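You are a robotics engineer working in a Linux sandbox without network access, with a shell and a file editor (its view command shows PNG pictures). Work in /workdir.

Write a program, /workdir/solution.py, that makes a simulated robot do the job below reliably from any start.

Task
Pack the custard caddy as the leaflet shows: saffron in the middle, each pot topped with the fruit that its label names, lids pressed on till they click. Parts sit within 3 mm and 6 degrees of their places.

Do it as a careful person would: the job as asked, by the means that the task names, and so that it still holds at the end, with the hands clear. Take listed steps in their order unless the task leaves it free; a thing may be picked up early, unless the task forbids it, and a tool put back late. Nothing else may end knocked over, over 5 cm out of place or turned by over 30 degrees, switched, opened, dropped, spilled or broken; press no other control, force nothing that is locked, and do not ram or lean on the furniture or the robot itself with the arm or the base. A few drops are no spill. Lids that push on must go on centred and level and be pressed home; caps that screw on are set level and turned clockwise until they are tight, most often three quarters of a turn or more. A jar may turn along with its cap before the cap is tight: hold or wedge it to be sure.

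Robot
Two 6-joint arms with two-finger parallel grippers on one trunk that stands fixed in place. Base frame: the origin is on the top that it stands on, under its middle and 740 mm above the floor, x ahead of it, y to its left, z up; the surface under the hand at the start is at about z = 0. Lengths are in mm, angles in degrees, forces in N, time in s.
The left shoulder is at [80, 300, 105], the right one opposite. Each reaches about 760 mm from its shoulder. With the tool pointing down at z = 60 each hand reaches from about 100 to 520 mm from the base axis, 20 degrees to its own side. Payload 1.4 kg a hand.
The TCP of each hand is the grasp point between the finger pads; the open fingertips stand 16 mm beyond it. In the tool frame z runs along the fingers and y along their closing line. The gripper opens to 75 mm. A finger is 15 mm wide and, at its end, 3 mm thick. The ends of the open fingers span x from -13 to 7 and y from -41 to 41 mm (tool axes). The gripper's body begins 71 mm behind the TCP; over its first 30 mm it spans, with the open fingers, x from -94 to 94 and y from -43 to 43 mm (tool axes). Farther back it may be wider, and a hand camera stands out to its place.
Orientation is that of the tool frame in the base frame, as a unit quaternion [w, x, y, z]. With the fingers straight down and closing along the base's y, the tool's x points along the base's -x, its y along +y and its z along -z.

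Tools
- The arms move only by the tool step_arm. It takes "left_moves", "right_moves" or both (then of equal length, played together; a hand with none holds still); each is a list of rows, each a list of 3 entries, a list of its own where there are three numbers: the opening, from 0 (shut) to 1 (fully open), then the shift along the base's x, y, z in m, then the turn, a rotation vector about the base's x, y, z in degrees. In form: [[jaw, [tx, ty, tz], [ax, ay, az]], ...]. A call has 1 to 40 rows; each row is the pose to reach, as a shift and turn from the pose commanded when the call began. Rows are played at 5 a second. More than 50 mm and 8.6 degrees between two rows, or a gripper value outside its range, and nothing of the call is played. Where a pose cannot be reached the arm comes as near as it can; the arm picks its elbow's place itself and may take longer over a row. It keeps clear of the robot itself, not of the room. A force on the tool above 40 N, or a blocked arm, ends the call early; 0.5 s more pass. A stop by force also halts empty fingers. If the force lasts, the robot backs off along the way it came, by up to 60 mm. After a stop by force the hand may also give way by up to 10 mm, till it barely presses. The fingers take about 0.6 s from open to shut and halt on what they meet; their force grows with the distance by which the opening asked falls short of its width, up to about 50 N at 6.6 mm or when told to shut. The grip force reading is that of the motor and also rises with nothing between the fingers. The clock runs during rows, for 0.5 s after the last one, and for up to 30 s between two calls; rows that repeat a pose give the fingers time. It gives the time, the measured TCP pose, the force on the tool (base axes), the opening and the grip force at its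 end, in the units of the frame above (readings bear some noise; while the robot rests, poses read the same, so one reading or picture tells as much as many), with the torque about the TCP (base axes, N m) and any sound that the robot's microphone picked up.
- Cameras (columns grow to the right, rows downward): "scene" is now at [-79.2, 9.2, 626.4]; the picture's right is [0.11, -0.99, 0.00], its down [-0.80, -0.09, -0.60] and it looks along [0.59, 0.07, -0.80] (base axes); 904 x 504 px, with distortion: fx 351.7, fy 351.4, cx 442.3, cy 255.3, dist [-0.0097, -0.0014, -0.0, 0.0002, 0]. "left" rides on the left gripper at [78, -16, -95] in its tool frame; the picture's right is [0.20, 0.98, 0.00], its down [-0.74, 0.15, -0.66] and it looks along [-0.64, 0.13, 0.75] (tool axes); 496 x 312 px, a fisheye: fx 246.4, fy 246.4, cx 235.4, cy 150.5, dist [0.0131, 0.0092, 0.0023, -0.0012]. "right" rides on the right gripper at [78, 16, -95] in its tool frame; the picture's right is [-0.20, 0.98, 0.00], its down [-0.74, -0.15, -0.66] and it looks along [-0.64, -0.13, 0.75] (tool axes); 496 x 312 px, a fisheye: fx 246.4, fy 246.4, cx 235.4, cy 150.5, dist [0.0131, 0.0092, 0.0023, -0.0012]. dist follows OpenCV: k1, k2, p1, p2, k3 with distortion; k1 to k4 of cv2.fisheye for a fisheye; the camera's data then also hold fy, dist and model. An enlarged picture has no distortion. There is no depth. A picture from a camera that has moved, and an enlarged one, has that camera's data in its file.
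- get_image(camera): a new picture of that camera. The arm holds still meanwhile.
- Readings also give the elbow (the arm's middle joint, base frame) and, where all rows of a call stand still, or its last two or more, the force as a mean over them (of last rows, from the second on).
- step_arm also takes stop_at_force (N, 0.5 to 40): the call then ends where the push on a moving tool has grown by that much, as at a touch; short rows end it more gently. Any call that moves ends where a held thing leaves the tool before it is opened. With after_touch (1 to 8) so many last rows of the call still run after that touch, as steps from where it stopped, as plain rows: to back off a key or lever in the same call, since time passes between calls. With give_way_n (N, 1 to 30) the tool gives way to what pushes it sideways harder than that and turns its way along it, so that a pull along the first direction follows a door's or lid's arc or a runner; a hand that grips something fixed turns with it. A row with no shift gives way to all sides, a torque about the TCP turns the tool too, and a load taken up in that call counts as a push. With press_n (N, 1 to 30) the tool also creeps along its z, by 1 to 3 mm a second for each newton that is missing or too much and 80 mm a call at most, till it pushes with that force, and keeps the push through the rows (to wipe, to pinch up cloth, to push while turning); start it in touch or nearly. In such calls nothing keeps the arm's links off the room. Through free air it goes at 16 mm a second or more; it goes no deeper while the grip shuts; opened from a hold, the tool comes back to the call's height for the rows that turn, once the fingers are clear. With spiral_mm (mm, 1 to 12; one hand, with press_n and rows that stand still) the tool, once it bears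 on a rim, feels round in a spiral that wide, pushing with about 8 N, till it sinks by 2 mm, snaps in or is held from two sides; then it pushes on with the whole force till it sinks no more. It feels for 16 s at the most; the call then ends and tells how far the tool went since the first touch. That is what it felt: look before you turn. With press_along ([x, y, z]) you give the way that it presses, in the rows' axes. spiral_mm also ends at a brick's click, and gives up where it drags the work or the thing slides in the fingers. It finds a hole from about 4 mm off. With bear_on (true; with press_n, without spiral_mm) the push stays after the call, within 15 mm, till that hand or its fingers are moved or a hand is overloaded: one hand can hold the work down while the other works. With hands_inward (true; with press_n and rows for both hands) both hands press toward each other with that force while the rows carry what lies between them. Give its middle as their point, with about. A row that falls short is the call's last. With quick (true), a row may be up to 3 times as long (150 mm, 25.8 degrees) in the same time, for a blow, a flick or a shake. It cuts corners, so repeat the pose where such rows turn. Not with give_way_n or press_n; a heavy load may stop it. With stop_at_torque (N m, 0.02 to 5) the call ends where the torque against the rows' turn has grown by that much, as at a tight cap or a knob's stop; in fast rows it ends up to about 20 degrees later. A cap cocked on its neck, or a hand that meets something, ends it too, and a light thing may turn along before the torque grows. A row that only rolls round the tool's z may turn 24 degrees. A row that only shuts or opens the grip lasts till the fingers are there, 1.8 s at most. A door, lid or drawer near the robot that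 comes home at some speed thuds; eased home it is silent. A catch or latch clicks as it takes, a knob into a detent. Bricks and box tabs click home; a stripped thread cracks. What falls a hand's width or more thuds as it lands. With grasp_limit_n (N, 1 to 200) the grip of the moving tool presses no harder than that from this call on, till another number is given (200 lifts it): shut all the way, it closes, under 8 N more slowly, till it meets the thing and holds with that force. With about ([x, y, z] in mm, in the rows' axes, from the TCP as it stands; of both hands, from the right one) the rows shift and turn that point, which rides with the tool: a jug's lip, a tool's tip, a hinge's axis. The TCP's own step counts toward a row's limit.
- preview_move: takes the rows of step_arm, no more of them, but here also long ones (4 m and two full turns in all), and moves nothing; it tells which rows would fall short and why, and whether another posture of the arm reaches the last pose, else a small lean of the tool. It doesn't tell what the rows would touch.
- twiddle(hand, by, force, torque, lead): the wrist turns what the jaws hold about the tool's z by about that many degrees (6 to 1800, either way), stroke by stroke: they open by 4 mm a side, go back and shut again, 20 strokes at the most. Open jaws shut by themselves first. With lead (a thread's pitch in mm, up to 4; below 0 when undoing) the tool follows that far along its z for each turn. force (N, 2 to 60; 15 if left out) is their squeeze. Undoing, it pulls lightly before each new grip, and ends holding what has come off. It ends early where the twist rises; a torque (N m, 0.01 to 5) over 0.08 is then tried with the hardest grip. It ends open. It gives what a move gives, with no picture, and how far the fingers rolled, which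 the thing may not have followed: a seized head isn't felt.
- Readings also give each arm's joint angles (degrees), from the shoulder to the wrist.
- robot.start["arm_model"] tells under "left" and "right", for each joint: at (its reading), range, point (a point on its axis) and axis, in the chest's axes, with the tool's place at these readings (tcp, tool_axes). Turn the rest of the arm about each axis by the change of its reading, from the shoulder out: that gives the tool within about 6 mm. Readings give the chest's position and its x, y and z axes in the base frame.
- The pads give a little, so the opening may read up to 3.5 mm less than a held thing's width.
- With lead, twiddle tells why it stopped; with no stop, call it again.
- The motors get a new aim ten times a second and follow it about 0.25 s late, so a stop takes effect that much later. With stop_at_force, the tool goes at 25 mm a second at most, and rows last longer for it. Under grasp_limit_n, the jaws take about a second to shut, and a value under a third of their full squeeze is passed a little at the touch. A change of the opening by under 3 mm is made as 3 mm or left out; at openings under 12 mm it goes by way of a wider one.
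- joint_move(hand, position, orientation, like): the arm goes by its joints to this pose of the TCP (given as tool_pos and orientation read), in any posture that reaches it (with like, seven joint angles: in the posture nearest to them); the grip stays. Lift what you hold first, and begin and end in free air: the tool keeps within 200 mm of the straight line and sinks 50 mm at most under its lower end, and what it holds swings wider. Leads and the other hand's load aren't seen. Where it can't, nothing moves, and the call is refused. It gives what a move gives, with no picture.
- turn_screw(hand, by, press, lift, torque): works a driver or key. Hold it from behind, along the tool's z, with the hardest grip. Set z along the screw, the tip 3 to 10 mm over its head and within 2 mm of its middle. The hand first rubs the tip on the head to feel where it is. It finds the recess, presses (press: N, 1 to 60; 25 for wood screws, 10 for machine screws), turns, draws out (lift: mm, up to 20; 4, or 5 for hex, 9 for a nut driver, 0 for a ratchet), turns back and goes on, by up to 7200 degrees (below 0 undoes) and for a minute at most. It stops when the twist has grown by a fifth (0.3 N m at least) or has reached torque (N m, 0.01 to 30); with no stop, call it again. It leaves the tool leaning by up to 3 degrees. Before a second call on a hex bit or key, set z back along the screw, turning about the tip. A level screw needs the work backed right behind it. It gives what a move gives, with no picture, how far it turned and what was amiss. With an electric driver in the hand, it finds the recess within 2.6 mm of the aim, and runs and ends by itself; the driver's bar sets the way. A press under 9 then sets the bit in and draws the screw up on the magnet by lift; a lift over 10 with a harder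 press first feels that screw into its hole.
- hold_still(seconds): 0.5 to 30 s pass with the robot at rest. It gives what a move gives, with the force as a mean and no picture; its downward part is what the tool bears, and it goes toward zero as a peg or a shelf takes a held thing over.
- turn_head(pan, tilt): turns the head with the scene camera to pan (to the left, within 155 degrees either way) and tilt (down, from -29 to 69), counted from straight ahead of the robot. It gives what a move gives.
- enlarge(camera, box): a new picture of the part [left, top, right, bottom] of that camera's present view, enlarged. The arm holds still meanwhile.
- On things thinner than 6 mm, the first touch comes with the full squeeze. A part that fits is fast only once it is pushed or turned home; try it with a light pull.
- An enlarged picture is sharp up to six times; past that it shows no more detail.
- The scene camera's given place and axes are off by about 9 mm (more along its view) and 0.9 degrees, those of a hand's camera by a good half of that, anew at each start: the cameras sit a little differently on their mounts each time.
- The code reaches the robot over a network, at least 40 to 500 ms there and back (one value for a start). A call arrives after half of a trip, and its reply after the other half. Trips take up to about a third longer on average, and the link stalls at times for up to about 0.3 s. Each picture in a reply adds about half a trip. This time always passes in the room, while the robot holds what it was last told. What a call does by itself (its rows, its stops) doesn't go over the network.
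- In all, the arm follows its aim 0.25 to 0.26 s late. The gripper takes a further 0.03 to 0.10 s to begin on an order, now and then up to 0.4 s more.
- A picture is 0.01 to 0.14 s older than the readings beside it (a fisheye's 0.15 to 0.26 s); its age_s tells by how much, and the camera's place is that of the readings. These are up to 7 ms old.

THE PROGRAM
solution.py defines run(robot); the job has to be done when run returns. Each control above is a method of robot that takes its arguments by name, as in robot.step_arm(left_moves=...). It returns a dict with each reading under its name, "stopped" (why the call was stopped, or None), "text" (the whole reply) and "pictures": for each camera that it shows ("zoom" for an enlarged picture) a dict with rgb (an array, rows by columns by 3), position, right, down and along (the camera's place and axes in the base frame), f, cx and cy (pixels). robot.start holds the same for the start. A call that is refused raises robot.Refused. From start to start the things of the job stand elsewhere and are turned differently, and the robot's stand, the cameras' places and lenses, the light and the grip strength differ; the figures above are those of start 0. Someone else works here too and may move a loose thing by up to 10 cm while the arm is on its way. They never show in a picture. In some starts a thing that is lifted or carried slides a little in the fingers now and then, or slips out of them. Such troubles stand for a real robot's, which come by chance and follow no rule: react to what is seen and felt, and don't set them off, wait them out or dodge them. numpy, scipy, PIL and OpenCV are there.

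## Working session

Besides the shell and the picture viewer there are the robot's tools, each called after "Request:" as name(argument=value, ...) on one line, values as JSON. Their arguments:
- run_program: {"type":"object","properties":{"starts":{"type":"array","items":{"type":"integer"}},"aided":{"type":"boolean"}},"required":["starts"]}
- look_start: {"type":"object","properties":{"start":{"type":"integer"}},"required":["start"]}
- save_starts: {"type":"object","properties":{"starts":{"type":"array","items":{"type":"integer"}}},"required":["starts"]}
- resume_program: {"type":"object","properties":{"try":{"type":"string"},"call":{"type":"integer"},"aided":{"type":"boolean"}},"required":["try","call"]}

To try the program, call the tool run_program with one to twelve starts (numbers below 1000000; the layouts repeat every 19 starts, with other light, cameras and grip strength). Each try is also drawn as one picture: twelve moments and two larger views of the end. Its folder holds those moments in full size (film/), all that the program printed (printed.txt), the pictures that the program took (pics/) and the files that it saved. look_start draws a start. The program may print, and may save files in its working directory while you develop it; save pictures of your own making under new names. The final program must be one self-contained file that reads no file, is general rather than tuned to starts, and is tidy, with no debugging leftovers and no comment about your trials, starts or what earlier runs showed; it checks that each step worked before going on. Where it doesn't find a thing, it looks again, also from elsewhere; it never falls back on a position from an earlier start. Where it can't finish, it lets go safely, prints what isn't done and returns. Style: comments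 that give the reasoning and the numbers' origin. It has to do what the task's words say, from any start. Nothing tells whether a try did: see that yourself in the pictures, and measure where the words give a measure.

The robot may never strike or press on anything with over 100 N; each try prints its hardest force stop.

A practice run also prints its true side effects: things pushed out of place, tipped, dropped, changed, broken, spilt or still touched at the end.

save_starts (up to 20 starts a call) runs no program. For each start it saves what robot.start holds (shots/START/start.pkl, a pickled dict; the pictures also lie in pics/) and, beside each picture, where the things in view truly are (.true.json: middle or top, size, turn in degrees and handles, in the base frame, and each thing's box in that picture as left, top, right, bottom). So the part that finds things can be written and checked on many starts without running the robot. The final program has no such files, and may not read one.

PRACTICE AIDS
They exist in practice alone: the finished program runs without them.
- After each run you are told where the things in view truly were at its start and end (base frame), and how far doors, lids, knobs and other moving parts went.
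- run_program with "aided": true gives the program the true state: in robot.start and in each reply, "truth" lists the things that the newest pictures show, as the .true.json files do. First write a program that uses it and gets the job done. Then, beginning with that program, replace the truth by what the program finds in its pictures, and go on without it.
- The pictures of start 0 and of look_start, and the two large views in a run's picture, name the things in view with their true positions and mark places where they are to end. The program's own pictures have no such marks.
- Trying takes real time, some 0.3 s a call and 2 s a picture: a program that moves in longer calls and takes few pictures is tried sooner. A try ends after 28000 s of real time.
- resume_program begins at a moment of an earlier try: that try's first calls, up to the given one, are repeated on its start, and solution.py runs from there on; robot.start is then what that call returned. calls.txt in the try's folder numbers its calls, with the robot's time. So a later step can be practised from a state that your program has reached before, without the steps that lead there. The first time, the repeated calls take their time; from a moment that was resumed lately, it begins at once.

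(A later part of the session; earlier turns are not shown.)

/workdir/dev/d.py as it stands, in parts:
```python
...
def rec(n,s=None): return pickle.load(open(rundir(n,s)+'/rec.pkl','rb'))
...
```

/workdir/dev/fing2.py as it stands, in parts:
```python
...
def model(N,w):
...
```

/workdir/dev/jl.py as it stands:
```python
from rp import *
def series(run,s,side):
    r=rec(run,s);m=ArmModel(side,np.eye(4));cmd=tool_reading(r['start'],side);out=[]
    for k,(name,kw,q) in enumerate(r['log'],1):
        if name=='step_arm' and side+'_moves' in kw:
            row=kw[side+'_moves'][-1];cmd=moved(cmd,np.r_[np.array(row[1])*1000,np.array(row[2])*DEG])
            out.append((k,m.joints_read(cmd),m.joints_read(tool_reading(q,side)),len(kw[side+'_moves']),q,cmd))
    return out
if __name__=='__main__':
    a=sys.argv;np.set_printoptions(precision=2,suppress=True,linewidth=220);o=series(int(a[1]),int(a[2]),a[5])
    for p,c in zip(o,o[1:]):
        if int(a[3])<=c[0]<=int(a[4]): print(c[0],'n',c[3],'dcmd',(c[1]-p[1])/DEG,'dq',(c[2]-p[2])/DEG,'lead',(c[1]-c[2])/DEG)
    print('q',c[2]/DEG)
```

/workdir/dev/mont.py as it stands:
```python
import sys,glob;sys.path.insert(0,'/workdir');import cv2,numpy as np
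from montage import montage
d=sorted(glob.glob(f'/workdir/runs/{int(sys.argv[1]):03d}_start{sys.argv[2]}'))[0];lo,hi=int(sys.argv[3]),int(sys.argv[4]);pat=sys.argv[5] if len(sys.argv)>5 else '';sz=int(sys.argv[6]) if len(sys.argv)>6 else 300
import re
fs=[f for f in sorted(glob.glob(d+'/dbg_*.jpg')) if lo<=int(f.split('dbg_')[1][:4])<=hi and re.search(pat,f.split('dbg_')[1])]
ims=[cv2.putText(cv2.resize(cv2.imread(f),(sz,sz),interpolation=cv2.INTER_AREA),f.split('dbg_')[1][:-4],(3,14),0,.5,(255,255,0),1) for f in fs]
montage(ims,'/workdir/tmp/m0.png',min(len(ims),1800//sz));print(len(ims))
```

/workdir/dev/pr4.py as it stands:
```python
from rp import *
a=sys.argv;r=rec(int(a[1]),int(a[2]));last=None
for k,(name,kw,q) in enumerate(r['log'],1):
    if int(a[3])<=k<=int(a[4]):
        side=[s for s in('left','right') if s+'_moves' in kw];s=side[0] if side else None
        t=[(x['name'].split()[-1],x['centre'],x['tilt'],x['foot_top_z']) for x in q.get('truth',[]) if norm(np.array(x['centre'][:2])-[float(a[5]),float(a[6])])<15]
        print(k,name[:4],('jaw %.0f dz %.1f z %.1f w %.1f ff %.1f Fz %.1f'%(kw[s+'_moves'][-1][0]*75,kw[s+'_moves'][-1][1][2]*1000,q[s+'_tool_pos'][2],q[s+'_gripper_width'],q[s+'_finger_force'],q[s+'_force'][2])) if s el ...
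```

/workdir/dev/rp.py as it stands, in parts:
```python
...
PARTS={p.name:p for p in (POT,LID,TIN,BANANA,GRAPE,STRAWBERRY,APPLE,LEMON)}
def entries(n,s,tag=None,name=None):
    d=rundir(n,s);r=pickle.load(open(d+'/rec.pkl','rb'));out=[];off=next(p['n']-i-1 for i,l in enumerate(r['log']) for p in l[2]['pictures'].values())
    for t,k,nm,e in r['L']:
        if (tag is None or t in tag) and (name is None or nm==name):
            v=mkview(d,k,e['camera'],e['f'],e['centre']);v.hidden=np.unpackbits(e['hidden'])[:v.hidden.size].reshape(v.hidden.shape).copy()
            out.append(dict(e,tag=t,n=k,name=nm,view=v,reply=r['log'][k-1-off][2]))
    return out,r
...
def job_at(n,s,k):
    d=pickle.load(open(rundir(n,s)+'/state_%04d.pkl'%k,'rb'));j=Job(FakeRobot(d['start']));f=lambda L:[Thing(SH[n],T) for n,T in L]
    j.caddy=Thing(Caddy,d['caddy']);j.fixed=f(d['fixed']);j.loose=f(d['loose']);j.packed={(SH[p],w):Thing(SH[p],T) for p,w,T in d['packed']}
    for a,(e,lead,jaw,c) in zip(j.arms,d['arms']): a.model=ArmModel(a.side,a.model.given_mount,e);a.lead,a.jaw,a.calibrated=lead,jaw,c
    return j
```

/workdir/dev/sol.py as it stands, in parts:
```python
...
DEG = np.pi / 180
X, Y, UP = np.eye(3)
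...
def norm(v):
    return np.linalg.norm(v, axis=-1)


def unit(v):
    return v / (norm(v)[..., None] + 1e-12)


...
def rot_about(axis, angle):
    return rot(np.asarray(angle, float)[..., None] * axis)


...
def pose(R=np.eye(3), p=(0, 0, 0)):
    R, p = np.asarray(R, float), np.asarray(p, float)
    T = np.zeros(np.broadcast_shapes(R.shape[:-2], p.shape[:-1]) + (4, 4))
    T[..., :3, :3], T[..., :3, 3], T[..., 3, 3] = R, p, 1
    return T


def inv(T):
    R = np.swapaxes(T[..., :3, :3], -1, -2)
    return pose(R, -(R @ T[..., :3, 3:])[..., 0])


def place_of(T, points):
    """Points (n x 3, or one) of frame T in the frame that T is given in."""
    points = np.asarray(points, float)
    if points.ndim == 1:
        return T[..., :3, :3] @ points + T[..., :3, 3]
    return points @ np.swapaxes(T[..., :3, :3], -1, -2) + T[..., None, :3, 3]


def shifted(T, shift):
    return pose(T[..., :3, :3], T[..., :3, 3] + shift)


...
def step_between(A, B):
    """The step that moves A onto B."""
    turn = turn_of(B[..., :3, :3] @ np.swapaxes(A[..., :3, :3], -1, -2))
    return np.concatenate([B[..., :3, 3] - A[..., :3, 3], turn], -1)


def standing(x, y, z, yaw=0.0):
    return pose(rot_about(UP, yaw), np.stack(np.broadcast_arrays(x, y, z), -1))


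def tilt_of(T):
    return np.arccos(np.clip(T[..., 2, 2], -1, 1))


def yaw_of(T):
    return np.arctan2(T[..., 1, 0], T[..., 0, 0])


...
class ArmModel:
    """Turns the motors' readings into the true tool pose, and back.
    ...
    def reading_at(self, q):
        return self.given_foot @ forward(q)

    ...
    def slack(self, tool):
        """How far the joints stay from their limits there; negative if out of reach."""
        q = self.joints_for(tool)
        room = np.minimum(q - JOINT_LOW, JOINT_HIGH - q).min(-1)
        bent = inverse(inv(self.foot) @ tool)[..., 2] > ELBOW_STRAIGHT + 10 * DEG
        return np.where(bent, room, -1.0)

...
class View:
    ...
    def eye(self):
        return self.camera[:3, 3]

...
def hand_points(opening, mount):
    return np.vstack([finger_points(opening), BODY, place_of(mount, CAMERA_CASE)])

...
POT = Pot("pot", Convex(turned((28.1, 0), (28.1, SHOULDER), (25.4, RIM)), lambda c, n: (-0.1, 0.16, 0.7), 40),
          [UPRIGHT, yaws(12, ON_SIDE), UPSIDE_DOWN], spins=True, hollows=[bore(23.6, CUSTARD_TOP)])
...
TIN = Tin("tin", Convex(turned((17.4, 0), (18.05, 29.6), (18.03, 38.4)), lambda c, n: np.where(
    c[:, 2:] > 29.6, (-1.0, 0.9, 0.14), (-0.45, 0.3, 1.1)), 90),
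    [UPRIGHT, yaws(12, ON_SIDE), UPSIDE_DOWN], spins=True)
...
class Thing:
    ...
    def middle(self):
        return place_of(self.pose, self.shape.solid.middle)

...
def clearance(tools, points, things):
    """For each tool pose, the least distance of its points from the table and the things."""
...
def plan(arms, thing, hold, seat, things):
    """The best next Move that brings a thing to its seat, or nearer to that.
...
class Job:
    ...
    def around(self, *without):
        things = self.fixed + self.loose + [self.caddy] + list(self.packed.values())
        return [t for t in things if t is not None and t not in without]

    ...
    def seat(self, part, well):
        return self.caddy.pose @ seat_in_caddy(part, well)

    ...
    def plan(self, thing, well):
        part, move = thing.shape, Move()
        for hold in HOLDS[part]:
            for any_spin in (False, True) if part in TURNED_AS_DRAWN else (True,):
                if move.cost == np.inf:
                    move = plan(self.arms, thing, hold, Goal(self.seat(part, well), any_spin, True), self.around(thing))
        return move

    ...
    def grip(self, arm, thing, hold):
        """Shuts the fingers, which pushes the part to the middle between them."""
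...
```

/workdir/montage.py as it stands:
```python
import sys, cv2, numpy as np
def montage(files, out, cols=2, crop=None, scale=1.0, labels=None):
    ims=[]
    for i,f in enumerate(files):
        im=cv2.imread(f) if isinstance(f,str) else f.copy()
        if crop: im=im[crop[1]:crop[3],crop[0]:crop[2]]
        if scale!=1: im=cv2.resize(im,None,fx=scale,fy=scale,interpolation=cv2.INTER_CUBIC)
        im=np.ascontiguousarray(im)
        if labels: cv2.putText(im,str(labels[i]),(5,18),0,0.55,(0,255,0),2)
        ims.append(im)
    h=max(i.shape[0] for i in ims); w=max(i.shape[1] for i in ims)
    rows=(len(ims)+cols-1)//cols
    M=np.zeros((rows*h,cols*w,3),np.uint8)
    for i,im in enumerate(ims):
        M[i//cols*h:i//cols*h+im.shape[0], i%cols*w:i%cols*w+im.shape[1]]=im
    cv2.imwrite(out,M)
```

```bash
cd /workdir && for s in 0 5 7 9 10 11; do echo == $s; grep -E 'placed (apple|grape|banana|straw)' runs/029_start$s/trace.txt | sed -E 's/ sh [0-9.]+ d \[[^]]*\] \[[^]]*\]//; s/\([0-9. ]+\) //; s/z \[[^]]*\] //' | cut -c1-170; done
```

```text
== 0
298 placed apple sc 0.84 tilt 1 TRUE tilt 0 local [-50.9  50.9  66. ] yaw 0 seen [-50.9  51.5  66.2] yaw 0
301 placed apple sc 0.86 tilt 1 TRUE tilt 0 local [-50.9  50.9  66. ] yaw 0 seen [-50.8  51.7  66. ] yaw 0
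353 placed strawberry sc 0.69 tilt 0 TRUE tilt 0 local [-49.9 -49.9  69. ] yaw -6 seen [-48.9 -50.9  69.8] yaw -4
356 placed strawberry sc 0.80 tilt 0 TRUE tilt 0 local [-49.9 -49.9  69. ] yaw -6 seen [-49.2 -49.9  69.8] yaw -5
377 placed banana sc 0.70 tilt 0 TRUE tilt 0 local [49.3 48.9 63. ] yaw -39 seen [49.9 49.9 63.1] yaw 155
380 placed banana sc 0.74 tilt 1 TRUE tilt 0 local [49.3 48.9 63. ] yaw -39 seen [49.8 50.5 63.3] yaw 155
422 placed grape sc 0.93 tilt 0 TRUE tilt 0 local [ 50.2 -51.   66. ] yaw 108 seen [ 51.5 -50.6  66.1] yaw -84
429 placed grape sc 0.93 tilt 0 TRUE tilt 0 local [ 49.1 -50.1  66. ] yaw 113 seen [ 50.1 -49.8  66.2] yaw -81
432 placed grape sc 0.86 tilt 0 TRUE tilt 0 local [ 49.1 -50.1  66. ] yaw 113 seen [ 49.9 -49.8  66.3] yaw -77
== 5
243 placed banana sc 0.79 tilt 1 TRUE tilt 0 local [52.9 47.6 63. ] yaw -33 seen [52.8 48.3 63.5] yaw -15
258 placed banana sc 0.80 tilt 0 TRUE tilt 0 local [50.9 48.6 63. ] yaw -34 seen [50.9 49.3 63.4] yaw -15
261 placed banana sc 0.81 tilt 0 TRUE tilt 0 local [50.9 48.6 63. ] yaw -34 seen [51.1 49.1 63.4] yaw -15
372 placed grape sc 0.84 tilt 0 TRUE tilt 0 local [ 52.2 -49.4  66. ] yaw 17 seen [ 50.2 -49.9  67.7] yaw 11
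375 placed grape sc 0.88 tilt 0 TRUE tilt 0 local [ 52.2 -49.4  66. ] yaw 17 seen [ 51.8 -48.8  66.5] yaw 12
414 placed apple sc 0.80 tilt 1 TRUE tilt 0 local [-50.1  51.4  66. ] yaw -1 seen [-50.8  51.1  66.1] yaw 0
417 placed apple sc 0.87 tilt 1 TRUE tilt 0 local [-50.1  51.4  66. ] yaw -1 seen [-50.9  51.2  65.9] yaw -0
444 placed strawberry sc 0.73 tilt 0 TRUE tilt 0 local [-50.8 -49.6  69. ] yaw 152 seen [-50.1 -49.4  69.8] yaw -4
447 placed strawberry sc 0.69 tilt 0 TRUE tilt 0 local [-50.8 -49.6  69. ] yaw 152 seen [-49.5 -48.8  69.8] yaw -6
== 7
213 placed apple sc 0.96 tilt 1 TRUE tilt 0 local [-50.   51.5  66. ] yaw 1 seen [-50.3  52.4  66.3] yaw 0
216 placed apple sc 0.86 tilt 1 TRUE tilt 0 local [-50.   51.5  66. ] yaw 1 seen [-50.3  52.5  66.1] yaw 1
241 placed apple sc 0.88 tilt 1 TRUE tilt 0 local [-49.   49.5  66. ] yaw 0 seen [-48.9  50.1  65.9] yaw -1
244 placed apple sc 0.83 tilt 1 TRUE tilt 0 local [-49.   49.5  66. ] yaw 0 seen [-49.   50.2  65.9] yaw -0
276 placed strawberry sc 0.73 tilt 0 TRUE tilt 0 local [-50.  -49.5  69. ] yaw 4 seen [-50.  -49.8  69.8] yaw 6
279 placed strawberry sc 0.81 tilt 0 TRUE tilt 0 local [-50.  -49.5  69. ] yaw 4 seen [-50.1 -49.5  69.8] yaw 4
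316 placed banana sc 0.78 tilt 0 TRUE tilt 0 local [50.  50.5 63. ] yaw 2 seen [50.1 51.  63.3] yaw 60
319 placed banana sc 0.81 tilt 0 TRUE tilt 0 local [50.  50.5 63. ] yaw 2 seen [49.8 51.3 63.3] yaw 60
342 placed grape sc 0.87 tilt 0 TRUE tilt 0 local [ 50.  -51.5  66. ] yaw 156 seen [ 51.1 -51.3  66.2] yaw 163
349 placed grape sc 0.87 tilt 0 TRUE tilt 0 local [ 49.  -49.5  66. ] yaw 153 seen [ 49.7 -50.   66.3] yaw 160
352 placed grape sc 0.93 tilt 0 TRUE tilt 0 local [ 49.  -49.5  66. ] yaw 153 seen [ 49.  -49.3  66.3] yaw 160
== 9
274 placed apple sc 0.88 tilt 1 TRUE tilt 115 local [-49.   55.5  61. ] yaw -180 seen [-48.9  52.1  66. ] yaw -0
277 placed apple sc 0.91 tilt 0 TRUE tilt 115 local [-49.   55.5  61. ] yaw -180 seen [-48.8  52.3  66. ] yaw -0
302 placed apple sc 0.73 tilt 0 TRUE tilt 115 local [-50.   53.5  61. ] yaw 179 seen [-50.7  51.   65.9] yaw -0
305 placed apple sc 0.91 tilt 0 TRUE tilt 115 local [-50.   53.5  61. ] yaw 179 seen [-50.9  50.4  65.9] yaw -1
337 placed strawberry sc 0.89 tilt 0 TRUE tilt 0 local [-50.  -49.5  69. ] yaw 2 seen [-50.5 -49.6  69.8] yaw 2
340 placed strawberry sc 0.84 tilt 0 TRUE tilt 0 local [-50.  -49.5  69. ] yaw 2 seen [-50.3 -49.3  69.8] yaw 3
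363 placed banana sc 0.77 tilt 1 TRUE tilt 0 local [50.  51.5 63. ] yaw 66 seen [50.4 51.2 63.4] yaw 35
366 placed banana sc 0.85 tilt 0 TRUE tilt 0 local [50.  51.5 63. ] yaw 66 seen [50.3 51.3 63.4] yaw 35
392 placed grape sc 0.93 tilt 0 TRUE tilt 0 local [ 50.  -51.5  66. ] yaw 98 seen [ 50.3 -52.5  66.1] yaw -90
408 placed grape sc 0.90 tilt 0 TRUE tilt 0 local [ 49.  -48.5  66. ] yaw 100 seen [ 49.1 -50.1  66.3] yaw -90
411 placed grape sc 0.88 tilt 0 TRUE tilt 0 local [ 49.  -48.5  66. ] yaw 100 seen [ 48.9 -49.9  66.3] yaw -89
== 10
238 placed apple sc 0.83 tilt 0 TRUE tilt 0 local [-50.   53.4  66. ] yaw 0 seen [-50.9  52.7  66.2] yaw 0
241 placed apple sc 0.90 tilt 3 TRUE tilt 0 local [-50.   53.4  66. ] yaw 0 seen [-50.7  51.9  66.5] yaw -0
265 placed strawberry sc 0.87 tilt 0 TRUE tilt 0 local [-48.8 -49.7  69. ] yaw -4 seen [-50.1 -51.   69.7] yaw -1
268 placed strawberry sc 0.84 tilt 0 TRUE tilt 0 local [-48.8 -49.7  69. ] yaw -4 seen [-49.8 -50.8  69.8] yaw -5
295 placed banana sc 0.74 tilt 0 TRUE tilt 0 local [51.9 50.6 63. ] yaw 58 seen [51.1 50.3 63.3] yaw 70
298 placed banana sc 0.78 tilt 1 TRUE tilt 0 local [51.9 50.6 63. ] yaw 58 seen [51.2 50.7 63.3] yaw 70
331 placed grape sc 0.89 tilt 0 TRUE tilt 0 local [ 50.2 -51.4  66. ] yaw 6 seen [ 49.9 -51.3  66.1] yaw -151
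334 placed grape sc 0.89 tilt 0 TRUE tilt 0 local [ 50.2 -51.4  66. ] yaw 6 seen [ 50.  -51.4  66.2] yaw -157
== 11
241 placed apple sc 0.87 tilt 1 TRUE tilt 0 local [-50.   49.5  66. ] yaw 1 seen [-50.4  50.6  66.1] yaw 1
244 placed apple sc 0.88 tilt 1 TRUE tilt 0 local [-50.   49.5  66. ] yaw 1 seen [-50.4  50.8  65.9] yaw 1
270 placed banana sc 0.79 tilt 0 TRUE tilt 0 local [51.  50.5 63. ] yaw 160 seen [50.6 50.7 63.4] yaw -5
273 placed banana sc 0.75 tilt 0 TRUE tilt 0 local [51.  50.5 63. ] yaw 160 seen [50.7 50.7 63.4] yaw -5
298 placed strawberry sc 0.80 tilt 0 TRUE tilt 0 local [-50.  -48.5  69. ] yaw 0 seen [-49.5 -49.9  69.9] yaw 3
301 placed strawberry sc 0.78 tilt 0 TRUE tilt 0 local [-50.  -48.5  69. ] yaw 0 seen [-49.8 -49.3  69.8] yaw 1
402 placed grape sc 0.96 tilt 0 TRUE tilt 0 local [ 49.  -50.5  66. ] yaw -152 seen [ 50.1 -51.3  66.3] yaw 35
405 placed grape sc 0.94 tilt 0 TRUE tilt 0 local [ 49.  -50.5  66. ] yaw -152 seen [ 49.5 -50.5  66.3] yaw 31
```

```bash
cd /workdir/dev && cat > tr.py <<'E'
# truth history of one thing: tr.py RUN START word [lo hi]
from rp import *
a=sys.argv;r=rec(int(a[1]),int(a[2]));last=None;lo,hi=(int(a[4]),int(a[5])) if len(a)>4 else (0,9999)
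for k,(name,kw,q) in enumerate(r['log'],1):
    t=[(x['centre'],x['yaw'],x['tilt']) for x in q.get('truth',[]) if a[3] in x['name']]
    if t and t!=last and lo<=k<=hi: print(k,name[:4],str(t).replace('.0',''),q.get('heard') or '',end=' | ')
    if t: last=t
print()
E
python3 tr.py 29 9 apple 0 260; sed -n '/^196 /,/^235 /p' ../runs/029_start9/trace.txt | cut -c1-140 | head -20; python3 pr4.py 29 9 208 217 0 0; python3 mont.py 29 5 366 375 'grape|caddy' 450
```

```text
1 step [([238, -250, 17], 59, 31)]  | 206 step [([236, -251, 16], 61, 28)]  | 207 step [([238, -251, 57], 61, 28)]  | 209 step [([215, -227, 46], 113, 26)]  | 216 step [([238, -218, 13], 102, 86)]  | 241 step [([238, -217, 13], 101, 87)]  | 242 step [([236, -218, 52], 101, 87)]  | 244 step [([179, -129, 31], 35, 109)]  | 245 step [([178, -128, 8], 35, 109)]  | 246 step [([178, -128, 6], 35, 115)]  | 258 step [([180, -127, 6], 36, 115)]  | 259 step [([180, -127, 47], 36, 115)]  | 
196 caddy caddy sc 0.67 sh 0.40 d [0.5 0.7 0.1] [0.2 0.  0. ] tilt 0
197 placed pot sc 0.62 sh 1.00 d [-0.8  0.3  0. ] [ 0.  -0.1 -0. ] tilt 0 (0.62 0.62) TRUE tilt 0 z [11.0, 64.0] local [-49.  -51.5  38. ] y
197 plan apple apple cost 23.6 right final (False, False, 0) lean 15 at [ 238. -247.   17.]
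200 inspect apple sc 0.74 sh 1.00 d [ 0.2  0.6 -0.6] [-0.5  2.1 -1.1] tilt 31
202 inspect apple sc 0.89 sh 1.00 d [ 0.4 -0.6  0.1] [ 0.1 -0.1  0.4] tilt 31
205 inspect apple sc 0.87 sh 1.00 d [-0.  -0.   0.5] [ 0.1 -0.8  0.2] tilt 32
205 before grip [ 0.4 -1.  -2.8] [-0.3  1.3 -0.4] F [-0.1, -1.1, 1.1] w 55.9   
206 gripped w 35.9 f 5.8
208 in hand apple sc 0.96 sh 0.57 d [-0.3 -0.3 -0. ] [-0.7  2.3  3.1] tilt 30 (0.96 0.97)
217 plan apple apple cost 6.5 left final (True, False, 0) lean 15 at [ 195. -135.   11.]
220 inspect apple sc 0.00 sh 1.00 d [-0.4 -0.2 -0. ] [-0.   0.  75.3] tilt 0
220 TROUBLE the apple isn't where it was
231 survey cad[340,15,14] ban[288,-130,13] str[288,-182,25] gra[521,-264,11] app[232,-216,16] lem[357,184,20] lid[467,-382,31] lid[367,-449,
231 plan apple apple cost 19.3 right final (False, False, 0) lean 22 at [ 232. -216.   16.]
233 inspect apple sc 0.86 sh 1.00 d [-0.  -0.1  0.5] [-0.7 -0.8  0.3] tilt 30
235 inspect apple sc 0.90 sh 1.00 d [ 0.5 -0.  -0.6] [-1.5  0.7 -0.7] tilt 30
208 enla    []
209 step jaw 0 dz -11.5 z 55.8 w 35.9 ff 5.6 Fz -0.3   
210 step jaw 0 dz -0.4 z 55.8 w 35.9 ff 6.1 Fz -0.3   
211 step jaw 0 dz -0.8 z 55.8 w 35.9 ff 6.1 Fz -0.1   
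212 step jaw 0 dz -8.7 z 56.1 w 35.9 ff 6.3 Fz -0.3   
213 step jaw 0 dz -9.0 z 56.2 w 35.9 ff 5.2 Fz -1.0   
214 step jaw 0 dz -12.3 z 56.2 w 35.9 ff 6.3 Fz -0.9   
215 step jaw 0 dz -1.2 z 56.2 w 35.9 ff 6.3 Fz 0.6   
216 step jaw 42 dz 0.0 z 56.2 w 41.9 ff 0.1 Fz -0.5   
217 step jaw 42 dz 42.2 z 97.5 w 41.9 ff 0.1 Fz -0.9   
5
```

```bash
cd /workdir/dev && python3 -c "
from rp import *
r=rec(29,9)
for k in (209,210): print(r['log'][k-1][2]['text'][:900]);print([x for x in r['log'][k-1][2]],len(r['log'][k-1][1]['right_moves']))
import collections
for n,ss in ((29,(0,5,7,9,10,11)),(27,(1,2,3,4,6,8))):
  for s in ss:
    c=[(k+1,x[:40]) for k,l in enumerate(rec(n,s)['log']) for x in l[2] if 'reach' in x or 'short' in x]
    print(n,s,c[:9])
"
```

```text
t: 383.3
left_tool_pos: [261.3, 371.3, 339.3]
left_orientation: [0.379, -0.162, 0.909, 0.065]
left_force: [0.3, 0.6, -0.8]
left_wrist_torque: [-0.03, -0.02, 0.01]
left_gripper_width: 68.3
left_finger_force: 0.2
left_joint angles: [-19.4, -24.1, 0.0, 77.7, 81.1, 90.4, 0.6]
left_elbow: [-22.9, 271.1, 346.0]
right_tool_pos: [214.7, -233.5, 55.8]
right_orientation: [0.082, -0.172, 0.981, 0.03]
right_force: [0.0, 0.7, -0.3]
right_wrist_torque: [-0.21, 0.13, -0.19]
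right_gripper_width: 35.9
right_finger_force: 5.6
right_joint angles: [21.4, -21.5, 0.0, 136.9, 54.7, 88.5, 1.5]
right_elbow: [-12.0, -328.0, 351.0]
right hand out of reach, approached as far as the arm can: row 16 (row 16: the arm would meet the robot's body; short by 2.0 mm and 6.0 degrees)
right joints allow a turn about the tool's z of: [130.0, 0.0]
chest position: [0.1, 0.1, 104.9]
chest axes: [[1.0, 0.0, 0.0], [0.0, 1.0, 0.0],
['stopped', 'text', 't', 'left_tool_pos', 'left_orientation', 'left_force', 'left_wrist_torque', 'left_gripper_width', 'left_finger_force', 'left_joint angles', 'left_elbow', 'right_tool_pos', 'right_orientation', 'right_force', 'right_wrist_torque', 'right_gripper_width', 'right_finger_force', 'right_joint angles', 'right_elbow', 'right hand out of reach, approached as far as the arm can', "right joints allow a turn about the tool's z of", 'chest position', 'chest axes', 'head pan, tilt', 'truth', 'pictures'] 21
t: 384.2
left_tool_pos: [261.3, 371.3, 339.4]
left_orientation: [0.379, -0.162, 0.909, 0.065]
left_force: [-0.2, -0.5, -0.7]
left_wrist_torque: [-0.03, -0.02, 0.01]
left_gripper_width: 68.3
left_finger_force: 0.1
left_joint angles: [-19.4, -24.1, 0.0, 77.7, 81.1, 90.4, 0.6]
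left_elbow: [-22.9, 271.1, 346.0]
right_tool_pos: [214.7, -233.5, 55.8]
right_orientation: [0.082, -0.172, 0.981, 0.03]
right_force: [-0.8, -0.4, -0.3]
right_wrist_torque: [-0.04, 0.03, -0.1]
right_gripper_width: 35.9
right_finger_force: 6.1
right_joint angles: [21.4, -21.5, 0.0, 136.9, 54.7, 88.5, 1.5]
right_elbow: [-12.0, -328.0, 351.0]
right hand out of reach, approached as far as the arm can: row 1 (row 1: the arm would meet the robot's body; short by 2.0 mm and 4.0 degrees)
right joints allow a turn about the tool's z of: [130.0, 0.0]
chest position: [0.1, 0.1, 104.9]
chest axes: [[1.0, 0.0, 0.0], [0.0, 1.0, 0.0]
['stopped', 'text', 't', 'left_tool_pos', 'left_orientation', 'left_force', 'left_wrist_torque', 'left_gripper_width', 'left_finger_force', 'left_joint angles', 'left_elbow', 'right_tool_pos', 'right_orientation', 'right_force', 'right_wrist_torque', 'right_gripper_width', 'right_finger_force', 'right_joint angles', 'right_elbow', 'right hand out of reach, approached as far as the arm can', "right joints allow a turn about the tool's z of", 'chest position', 'chest axes', 'head pan, tilt', 'truth', 'pictures'] 21
29 0 []
29 5 []
29 7 []
29 9 [(209, 'right hand out of reach, approached as f'), (210, 'right hand out of reach, approached as f'), (211, 'right hand out of reach, approached as f'), (212, 'right hand out of reach, approached as f'), (213, 'right hand out of reach, approached as f'), (214, 'right hand out of reach, approached as f'), (215, 'right hand out of reach, approached as f')]
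29 10 []
29 11 []
27 1 []
27 2 []
27 3 []
27 4 [(208, 'right hand out of reach, approached as f')]
27 6 []
27 8 []
```

View /workdir/tmp/m0.png

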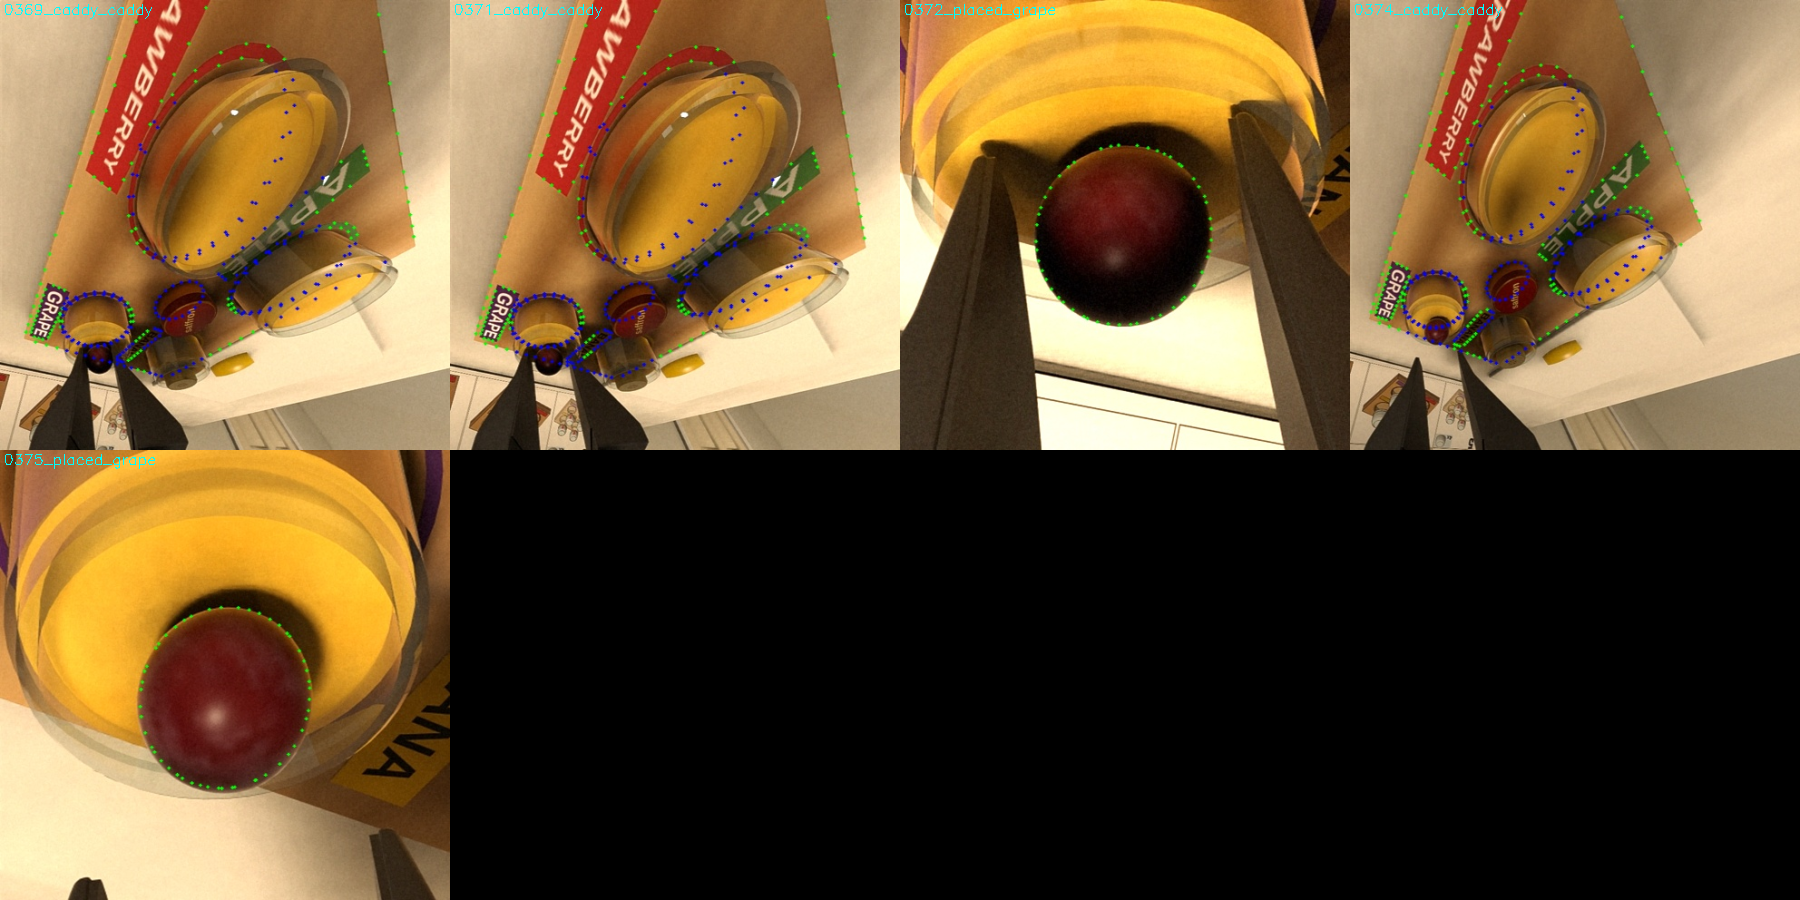

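```bash
cd /workdir/dev && cat > ap1.py <<'E'
from rp import *
import re
NM={'pot':'custard pot','banana':'banana slice','grape':'seedless grape','strawberry':'ripe strawberry','apple':'apple piece'}
def true_caddy(r):
    "caddy pose from all packed things at the end (averages out the rounding)"
    last={}
    for name,kw,q in r['log']:
        t=q.get('truth') or []
        if sum(x['name']=='custard pot' for x in t)==4 and any(x['name']=='custard caddy' for x in t): last=t
    c=[x for x in last if x['name']=='custard caddy'][0];T=standing(*c['centre'][:2],0,c['yaw']*DEG)@pose(p=(0,2.5,0))
    P=np.array([x['centre'][:2]+[0] for x in last if x['name'] in('custard pot','saffron tin','dome lid','custard caddy')],float)
    L=place_of(inv(T),P);W=np.round(L/50)*50;W[[x['name']=='custard caddy' for x in last if x['name'] in('custard pot','saffron tin','dome lid','custard caddy')]]=(0,-2.5,0)
    ok=norm(L-W)<3
    s=least_squares(lambda z:(place_of(T@standing(z[0],z[1],0,z[2]),W[ok])-P[ok])[:,:2].ravel(),np.zeros(3)).x
    return T@standing(s[0],s[1],0,s[2])
if __name__=='__main__':
  for n,s in [(29,s) for s in (0,5,7,9,10,11)]+[(27,s) for s in (1,2,3,8)]:
    r=rec(n,s);C=true_caddy(r);L=r['L'];caddy=None
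    for i,(t,k,nm,e) in enumerate(L):
        if t=='caddy': caddy=e['pose']
        if t=='in hand': hand=(k,e)
        if t=='placed' and nm==sys.argv[1]:
            part=PARTS[nm];mid=place_of(e['pose'],part.solid.middle);loc=place_of(inv(caddy),mid);w=np.r_[np.sign(loc[:2])*50,0]
            def tru(k):
                th=[x for x in r['log'][k-1][2].get('truth',[]) if x['name']==NM[nm]]
                return (place_of(inv(C),th[0]['centre'])-w).round(1) if th else None
            ray=unit(place_of(inv(caddy),e['camera'][:3,3])-loc)
            ko=max(j for j in range(1,k) if r['log'][j-1][0]=='step_arm' and any(kw[-1][0]>0 and all(abs(np.array(kw[-1][1]))==0) for kk,kw in r['log'][j-1][1].items() if 'moves' in kk))
            print(n,s,k,'before',tru(ko-1),'true',tru(k),'seen',(loc-w).round(1),'elev %.0f az %.0f'%(np.arcsin(ray[2])/DEG,np.arctan2(ray[1],ray[0])/DEG))
E
python3 ap1.py apple; python3 ap1.py grape; grep -h 'down' ../runs/029_start*/trace.txt | grep ' w 3[4-6].* [0-9.]* *$' | grep -v ' w 3[4-6].[0-9] *$' | cut -c1-120
```

```text
29 0 298 before [-0.9  0.5 76. ] true [-1.   1.5 66. ] seen [-0.9  1.5 66.2] elev 39 az -83
29 0 301 before [-0.9  0.5 76. ] true [-1.   1.5 66. ] seen [-0.8  1.7 66. ] elev 50 az -83
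29 5 414 before [-0.1  0.1 73. ] true [-0.1  1.1 66. ] seen [-0.8  1.1 66.1] elev 40 az -97
29 5 417 before [-0.1  0.1 73. ] true [-0.1  1.1 66. ] seen [-0.9  1.2 65.9] elev 51 az -96
29 7 213 before [ 0.1  2.2 71. ] true [ 0.1  2.2 66. ] seen [-0.3  2.4 66.3] elev 33 az -81
29 7 216 before [ 0.1  2.2 71. ] true [ 0.1  2.2 66. ] seen [-0.3  2.5 66.1] elev 45 az -82
29 7 241 before [ 1.1 -0.8 71. ] true [ 1.1  0.2 66. ] seen [ 1.1  0.1 65.9] elev 48 az -79
29 7 244 before [ 1.1 -0.8 71. ] true [ 1.1  0.2 66. ] seen [ 1.   0.2 65.9] elev 57 az -79
29 9 274 before [ 1.   3.9 70. ] true [ 1.   5.9 61. ] seen [ 1.1  2.1 66. ] elev 39 az -87
29 9 277 before [ 1.   3.9 70. ] true [ 1.   5.9 61. ] seen [ 1.2  2.3 66. ] elev 50 az -86
29 9 302 before [-0.   3.9 66. ] true [-0.   3.9 61. ] seen [-0.7  1.  65.9] elev 40 az -87
29 9 305 before [-0.   3.9 66. ] true [-0.   3.9 61. ] seen [-0.9  0.4 65.9] elev 51 az -86
29 10 238 before [-0.5  0.8 76. ] true [-0.4  2.8 66. ] seen [-0.9  2.7 66.2] elev 43 az -84
29 10 241 before [-0.5  0.8 76. ] true [-0.4  2.8 66. ] seen [-0.7  1.9 66.5] elev 53 az -84
29 11 241 before [ 0.5  0.1 75. ] true [ 0.5  0.1 66. ] seen [-0.4  0.6 66.1] elev 39 az -81
29 11 244 before [ 0.5  0.1 75. ] true [ 0.5  0.1 66. ] seen [-0.4  0.8 65.9] elev 49 az -81
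27 2 238 before [ 1.1  0.6 71. ] true [ 1.1  1.6 66. ] seen [ 0.6  1.5 66. ] elev 51 az -98
27 3 234 before [-0.   0.6 69. ] true [ 0.  -0.4 66. ] seen [-0.5 -0.6 66. ] elev 45 az -80
29 0 422 before [ 0.7  0.2 67. ] true [ 0.7  0.2 66. ] seen [ 1.5 -0.6 66.1] elev 32 az -40
29 0 429 before [-0.4  1.  67. ] true [-0.4  1.  66. ] seen [ 0.1  0.2 66.2] elev 32 az -36
29 0 432 before [-0.4  1.  67. ] true [-0.4  1.  66. ] seen [-0.1  0.2 66.3] elev 44 az -37
29 5 372 before [ 3.3  1.4 66. ] true [ 3.3  1.4 66. ] seen [ 0.2  0.1 67.7] elev 33 az -148
29 5 375 before [ 3.3  1.4 66. ] true [ 3.3  1.4 66. ] seen [ 1.8  1.2 66.5] elev 45 az -147
29 7 342 before [ 0.1 -0.9 68. ] true [ 0.1 -0.9 66. ] seen [ 1.1 -1.3 66.2] elev 39 az -43
29 7 349 before [-0.9  1.1 68. ] true [-0.9  1.1 66. ] seen [-0.3 -0.  66.3] elev 39 az -46
29 7 352 before [-0.9  1.1 68. ] true [-0.9  1.1 66. ] seen [-1.   0.7 66.3] elev 51 az -46
29 9 392 before [ 0.4 -1.6 68. ] true [-0.6 -1.6 66. ] seen [ 0.3 -2.5 66.1] elev 35 az -53
29 9 408 before [-1.5  0.4 67. ] true [-1.5  1.4 66. ] seen [-0.9 -0.1 66.3] elev 36 az -53
29 9 411 before [-1.5  0.4 67. ] true [-1.5  1.4 66. ] seen [-1.1  0.1 66.3] elev 47 az -52
29 10 331 before [ 0.3 -0.5 67. ] true [ 0.3 -1.5 66. ] seen [-0.1 -1.3 66.1] elev 39 az -39
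29 10 334 before [ 0.3 -0.5 67. ] true [ 0.3 -1.5 66. ] seen [-0.  -1.4 66.2] elev 50 az -39
29 11 402 before [-0.5  0.  66. ] true [-0.5  0.  66. ] seen [ 0.1 -1.3 66.3] elev 40 az -56
29 11 405 before [-0.5  0.  66. ] true [-0.5  0.  66. ] seen [-0.5 -0.5 66.3] elev 50 az -56
27 2 324 before [-0.1  0.5 70. ] true [ 9.   7.4 66. ] seen [ 7.3  7.3 68.7] elev 60 az -164
27 2 352 before [-0.1  0.5 66. ] true [-1.1 -0.5 66. ] seen [-0.9 -1.5 66.2] elev 52 az -46
27 3 332 before [ 0.3  2.9 68. ] true [ 0.3  2.9 66. ] seen [ 0.4  1.6 66.2] elev 62 az 46
295 down [0.3 0.4 0.9] [-0.1  0.   0.1] F [0.8, -0.9, 0.1] w 35.5 9.5  
235 down [0.4 0.6 0.7] [0.1 0.1 0.1] F [1.0, -0.6, 0.6] w 35.4 10.5  
238 down [-0.1  0.1  0.8] [ 0. -0. -0.] F [-0.5, 1.4, -0.3] w 35.3 8.5  
411 down [-0.6  0.1 -0.2] [-0.1  0.1  0.1] F [0.7, 1.0, -0.2] w 35.3 7.5  
210 down [ 0.7 -0.1  0.6] [ 0.   0.1 -0.1] F [-1.7, 0.1, -0.2] w 35.3 5.0  
238 down [-0.7 -0.9  0.2] [-0.2 -0.2 -0.2] F [1.4, -0.3, 0.5] w 35.3 5.0  
271 down [ 0.4 -0.5  0.6] [-0.2 -0.1 -0.1] F [-0.6, 0.2, -0.6] w 35.4 8.0  
299 down [ 0.6  0.8 -0.1] [ 0.1 -0.3 -0.1] F [1.8, -0.1, -0.5] w 35.2 5.0  
```

```bash
cd /workdir/dev && python3 -c "
from rp import *
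for n,ss in ((29,(0,5,7,9,10,11)),(27,(1,2,3,4,6,8))):
  for s in ss:
    r=rec(n,s);F=[];big=[]
    for k,(name,kw,q) in enumerate(r['log'],1):
        for side in('left','right'):
            if name=='step_arm' and side+'_moves' in kw:
                f=norm(np.array(q[side+'_force']));F.append(f)
                if f>6 and q[side+'_gripper_width']>3: big.append('%d:%.0f'%(k,f))
    print(n,s,np.percentile(F,[50,80,90]).round(1),' '.join(big))
"
```

```text
29 0 [1.5 2.8 4.4] 86:8 112:7 141:8 150:9 287:6 306:7 378:8 382:6 384:6 462:6 525:7
29 5 [1.4 2.8 4.9] 148:8 238:8 263:6 269:10 270:12 284:6 291:8 292:10 332:7 333:10 533:7
29 7 [1.5 2.5 3.6] 184:8 196:8 291:9 296:7 376:9 448:6
29 9 [1.4 2.4 3.9] 63:6 81:7 369:7 372:6 381:6 423:8 435:7
29 10 [1.5 2.6 4.2] 169:7 392:9
29 11 [1.5 2.7 4.3] 151:10 173:8 242:8 255:6 351:6 406:7
27 1 [2.  3.8 7.5] 83:7 84:6 159:7 166:8 167:8 201:15 204:16 205:20 207:10 236:9 240:13 243:21 244:20 245:13 246:15 247:14 248:10 249:7
27 2 [1.5 2.8 4.4] 78:6 97:6 109:7 122:7 123:7 130:7 132:8 133:7 135:6 213:9 222:6 371:8
27 3 [1.6 2.9 4.8] 72:6 105:7 207:8 209:10 235:7 252:7 276:6 352:7 412:7
27 4 [1.4 2.5 3.8] 101:10 122:6 129:6 157:7
27 6 [1.4 2.3 3.3] 214:8
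27 8 [1.7 4.5 7.5] 70:6 86:7 159:7 162:9 181:7 187:8 230:6 307:6 308:7 309:7 311:7 312:8 313:8 314:8 315:12 316:9 317:12 318:10 319:12 321:11 322:12 323:12 324:12 325:12 326:13 327:12 328:13 329:13 331:13 332:13
```

```bash
cd /workdir/dev && cat > b1.py <<'E'
from rp import *
import json,glob
for n,s,k0,k1,side,part,well in ((29,0,75,85,0,TIN,'middle'),(29,5,158,169,0,POT,'apple')):
    j=job_at(n,s,k0);es,r=entries(n,s,['in hand','inspect']);e=[x for x in es if x['n']==k1][0];arm=j.arms[side]
    thing=min([t for t in j.loose if t.shape is part],key=lambda t:norm(t.pose[:3,3]-e['pose'][:3,3]))
    mv=j.plan(thing,well);tool=e['camera']@inv(arm.model.mount);grasp=inv(tool)@e['pose']
    print('plan',mv.cost,mv.goal.final,'lean',180-tilt_of(mv.grip)/DEG,'actual lean',180-tilt_of(inv(grasp))/DEG,'slope',np.arcsin(inv(grasp)[2,1])/DEG, inv(grasp)[:3,3],mv.grip[:3,3])
    for x in es:
        if k0<x['n']<k1:
            thing.pose=x['pose'];mv=j.plan(thing,well);print('  replan',x['n'],mv.cost,mv.goal.final,mv.arm.side,180-tilt_of(mv.grip)/DEG)
    poses=j.seat(part,well)@pose(rot_about(UP,np.arange(0,360,5)*DEG));tools=poses@inv(grasp)
    sl=np.min([arm.model.slack(shifted(tools,h*UP)) for h in (0,20,40)],0)/DEG;i=np.argmax(sl)
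    print(sl.max(),clearance(tools[i],hand_points(mv.hold.width+12,arm.model.mount),j.around(thing)),[(t.shape.name,round(float(clearance(tools[i],hand_points(mv.hold.width+12,arm.model.mount),[t])),1)) for t in j.around(thing)][:20])
j=job_at(29,5,261);print([(t.shape.name,t.middle.round(),round(yaw_of(t.pose)/DEG)) for t in j.fixed+[j.caddy]])
for nm in('grape','straw','apple','banana'):
    print(nm,{tuple(t['size']) for f in glob.glob('../shots/*/pics/*scene*.true.json') for t in (lambda d:d if isinstance(d,list) else d.get('things',[]))(json.load(open(f))) if nm in t['name']})
E
python3 b1.py; grep -E '^37[25] placed' ../runs/029_start5/trace.txt | cut -c1-110
```

```text
plan 5.484357294927973 True lean 30.0 actual lean 29.78448410586867 slope 0.2526743651989444 [-2.927  0.214 33.794] [-4.75   0.    39.378]
  replan 77 5.431854127970022 True left 30.0
  replan 79 5.43947609582404 True left 30.0
  replan 82 5.460721796902557 True left 30.0
50.00442823535093 -1.1256706610476392 [('post', 27.6), ('plate', 27.6), ('plate', 27.6), ('leaflet', 27.6), ('board', 27.6), ('board', 27.6), ('pot', 27.6), ('pot', 27.6), ('pot', 27.6), ('pot', 27.6), ('banana', 27.6), ('strawberry', 27.6), ('apple', 27.6), ('grape', 27.6), ('lemon', 27.6), ('lid', 27.6), ('lid', 27.6), ('lid', 27.6), ('lid', 27.6), ('caddy', -1.1)]
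plan 5.59898848866774 True lean 30.0 actual lean 28.546297475670627 slope 0.14146994591335008 [-2.2   -0.069 33.623] [-2.25  0.   39.49]
  replan 160 5.559099669246902 True left 30.0
  replan 162 5.5603113424438 True left 30.0
  replan 166 5.562699976888712 True left 30.0
45.10650124014969 -1.3291901415867642 [('post', 27.2), ('plate', 27.2), ('plate', 27.2), ('leaflet', 27.2), ('board', 27.2), ('board', 27.2), ('strawberry', 27.2), ('banana', 27.2), ('apple', 27.2), ('grape', 27.2), ('lemon', 27.2), ('lid', 27.2), ('lid', 27.2), ('lid', 27.2), ('lid', 27.2), ('caddy', -1.3), ('tin', 27.2), ('pot', 27.2), ('pot', 27.2), ('pot', 27.2)]
[('post', array([-40.,   0., 350.]), 0), ('plate', array([ 62., 300.,  28.]), 0), ('plate', array([  62., -300.,   28.]), 0), ('leaflet', array([595., -88., 142.]), 0), ('board', array([ 367., -346.,    5.]), 88), ('board', array([375., 216.,   5.]), 90), ('caddy', array([332., -59.,  14.]), 1)]
grape {(25.0, 22.0, 22.0)}
straw {(31.0, 31.0, 29.0)}
apple {(36.0, 24.0, 22.0)}
banana {(29.0, 29.0, 16.0)}
372 placed grape sc 0.84 sh 1.00 d [0.1 0.1 1.5] [ 0.  0. 31.] tilt 0 (0.68 0.84) TRUE tilt 0 z [55.0, 77.0] l
375 placed grape sc 0.88 sh 1.00 d [1.8 1.2 0.3] [0. 0. 1.] tilt 0 (0.88 0.90) TRUE tilt 0 z [55.0, 77.0] loca
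```

```bash
cd /workdir/dev && cat > b2.py <<'E'
from jl import *
np.set_printoptions(precision=2,suppress=True,linewidth=200)
D=[];LD=[];Q=[];info=[]
for n,s in [(29,s) for s in (0,5,7,9,10,11)]+[(27,s) for s in (2,3,4,6)]:
    for side in('left','right'):
        o=series(n,s,side);m=ArmModel(side,np.eye(4));off=np.median([x[1]-x[2] for x in o],0)
        for pp,p,c in zip(o,o[1:],o[2:]):
            if abs(c[1]-p[1]).max()<1e-6 and norm(np.array(p[4][side+'_force']))<6 and abs(p[1]-p[2]-off).max()<2*DEG:
                d=step_between(m.reading_at(p[2]),m.reading_at(c[2]));l=step_between(m.reading_at(p[2]),m.reading_at(p[1]-off))
                D.append(d[:3]);LD.append(l[:3]);Q.append(p[2]);info.append((n,s,c[0],round(p[4][side+'_gripper_width']),round(c[4][side+'_gripper_width']),np.array(p[4][side+'_force']),step_between(pp[5],p[5])[:3]))
D,LD,Q=map(np.array,(D,LD,Q));print(len(D),'mean',D.mean(0),'std',D.std(0),'pct',np.percentile(abs(D[:,2]),[50,90,97,100]))
for i in range(3): print('slope',np.polyfit(LD[:,i],D[:,i],1),np.corrcoef(LD[:,i],D[:,i])[0,1])
for i in np.argsort(-norm(D))[:14]: print(info[i],'drift',D[i],'lead',LD[i],'elbow %.0f'%(Q[i,2]/DEG))
E
python3 b2.py | sed 's/array//g'
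```

```text
283 mean [ 0.   -0.01 -0.56] std [0.66 0.57 1.5 ] pct [0.8 2.5 3.2 9.3]
slope [ 0.3  -0.01] 0.47995009885476153
slope [ 0.29 -0.03] 0.568278106471812
slope [ 0.37 -0.29] 0.7056774779579822
(29, 5, 272, 43, 26, ([0.8, 0.6, 5.6]), ([-0.88, -2.56, 11.49])) drift [ 0.1  1.5 -9.3] lead [-0.59  1.69 -9.57] elbow -3
(29, 5, 335, 43, 25, ([-0.7, -1.7,  5.5]), ([-2.4, -2.2, 11.4])) drift [ 1.8  1.  -7.1] lead [ 0.58  1.34 -9.39] elbow -4
(29, 5, 244, 33, 24, ([ 0.7, -0.4,  0.5]), ([0., 0., 0.])) drift [ 1.3  2.3 -4.4] lead [ 1.47  5.22 -5.68] elbow -20
(29, 0, 83, 56, 35, ([ 1. , -0.5,  1. ]), ([  4.69,   0.09, -29.29])) drift [-0.6 -0.3 -4.8] lead [-1.03 -0.88 -5.68] elbow -23
(29, 9, 65, 56, 38, ([-1. ,  0.3,  0.5]), ([ 0.92,  0.35, -8.8 ])) drift [ 0.2  0.5 -4. ] lead [-0.11  1.05 -4.72] elbow -36
(29, 10, 224, 56, 35, ([ 0.4,  0. , -0.2]), ([  2.02,  -0.88, -18.38])) drift [-0.6  0.6 -3.8] lead [ 0.04  1.56 -5.04] elbow -21
(29, 0, 64, 56, 38, ([ 0.4, -0.1,  0.7]), ([-0.25, -2.2 , -8.6 ])) drift [-0.8  0.4 -3.6] lead [-0.82 -0.48 -3.02] elbow -27
(29, 5, 294, 43, 26, ([ 0.8, -0.3,  5.2]), ([-4.22, -3.37, 10.6 ])) drift [ 3.7  0.  -0.1] lead [ -0.29   4.03 -10.46] elbow -3
(29, 5, 167, 75, 55, ([ 0. , -0.7,  1.3]), ([ 11.49,  -1.11, -45.11])) drift [-1.3 -0.2 -3.2] lead [-1.24 -0.71 -3.63] elbow -22
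(27, 2, 336, 43, 22, ([ 0.8, -0.3, -0.5]), ([-0.57, -2.24,  4.3 ])) drift [ 1.2 -0.9  3.1] lead [ 1.55 -1.14  2.53] elbow 18
(27, 2, 235, 35, 42, ([-0.3,  1.2,  0.5]), ([ 0.12, -1.54, -4.64])) drift [ 0.  -0.5 -3.4] lead [-0.18 -0.54 -1.81] elbow -29
(29, 5, 192, 75, 56, ([0.1, 0.2, 0.1]), ([  4.24,   0.77, -35.  ])) drift [-1.6  0.8 -2.9] lead [-1.41  1.18 -3.36] elbow -6
(29, 5, 357, 43, 22, ([ 0.3, -0.8,  0.9]), ([ -0.27,   6.23, -23.66])) drift [ 3.1  0.2 -1.2] lead [-0.84  1.01 -1.91] elbow -3
(29, 7, 455, 69, 0, ([2. , 0.1, 0.2]), ([ 0.18, -0.15, 13.4 ])) drift [-0.5  0.7  3.2] lead [ 0.63 -0.2   4.27] elbow -17
```

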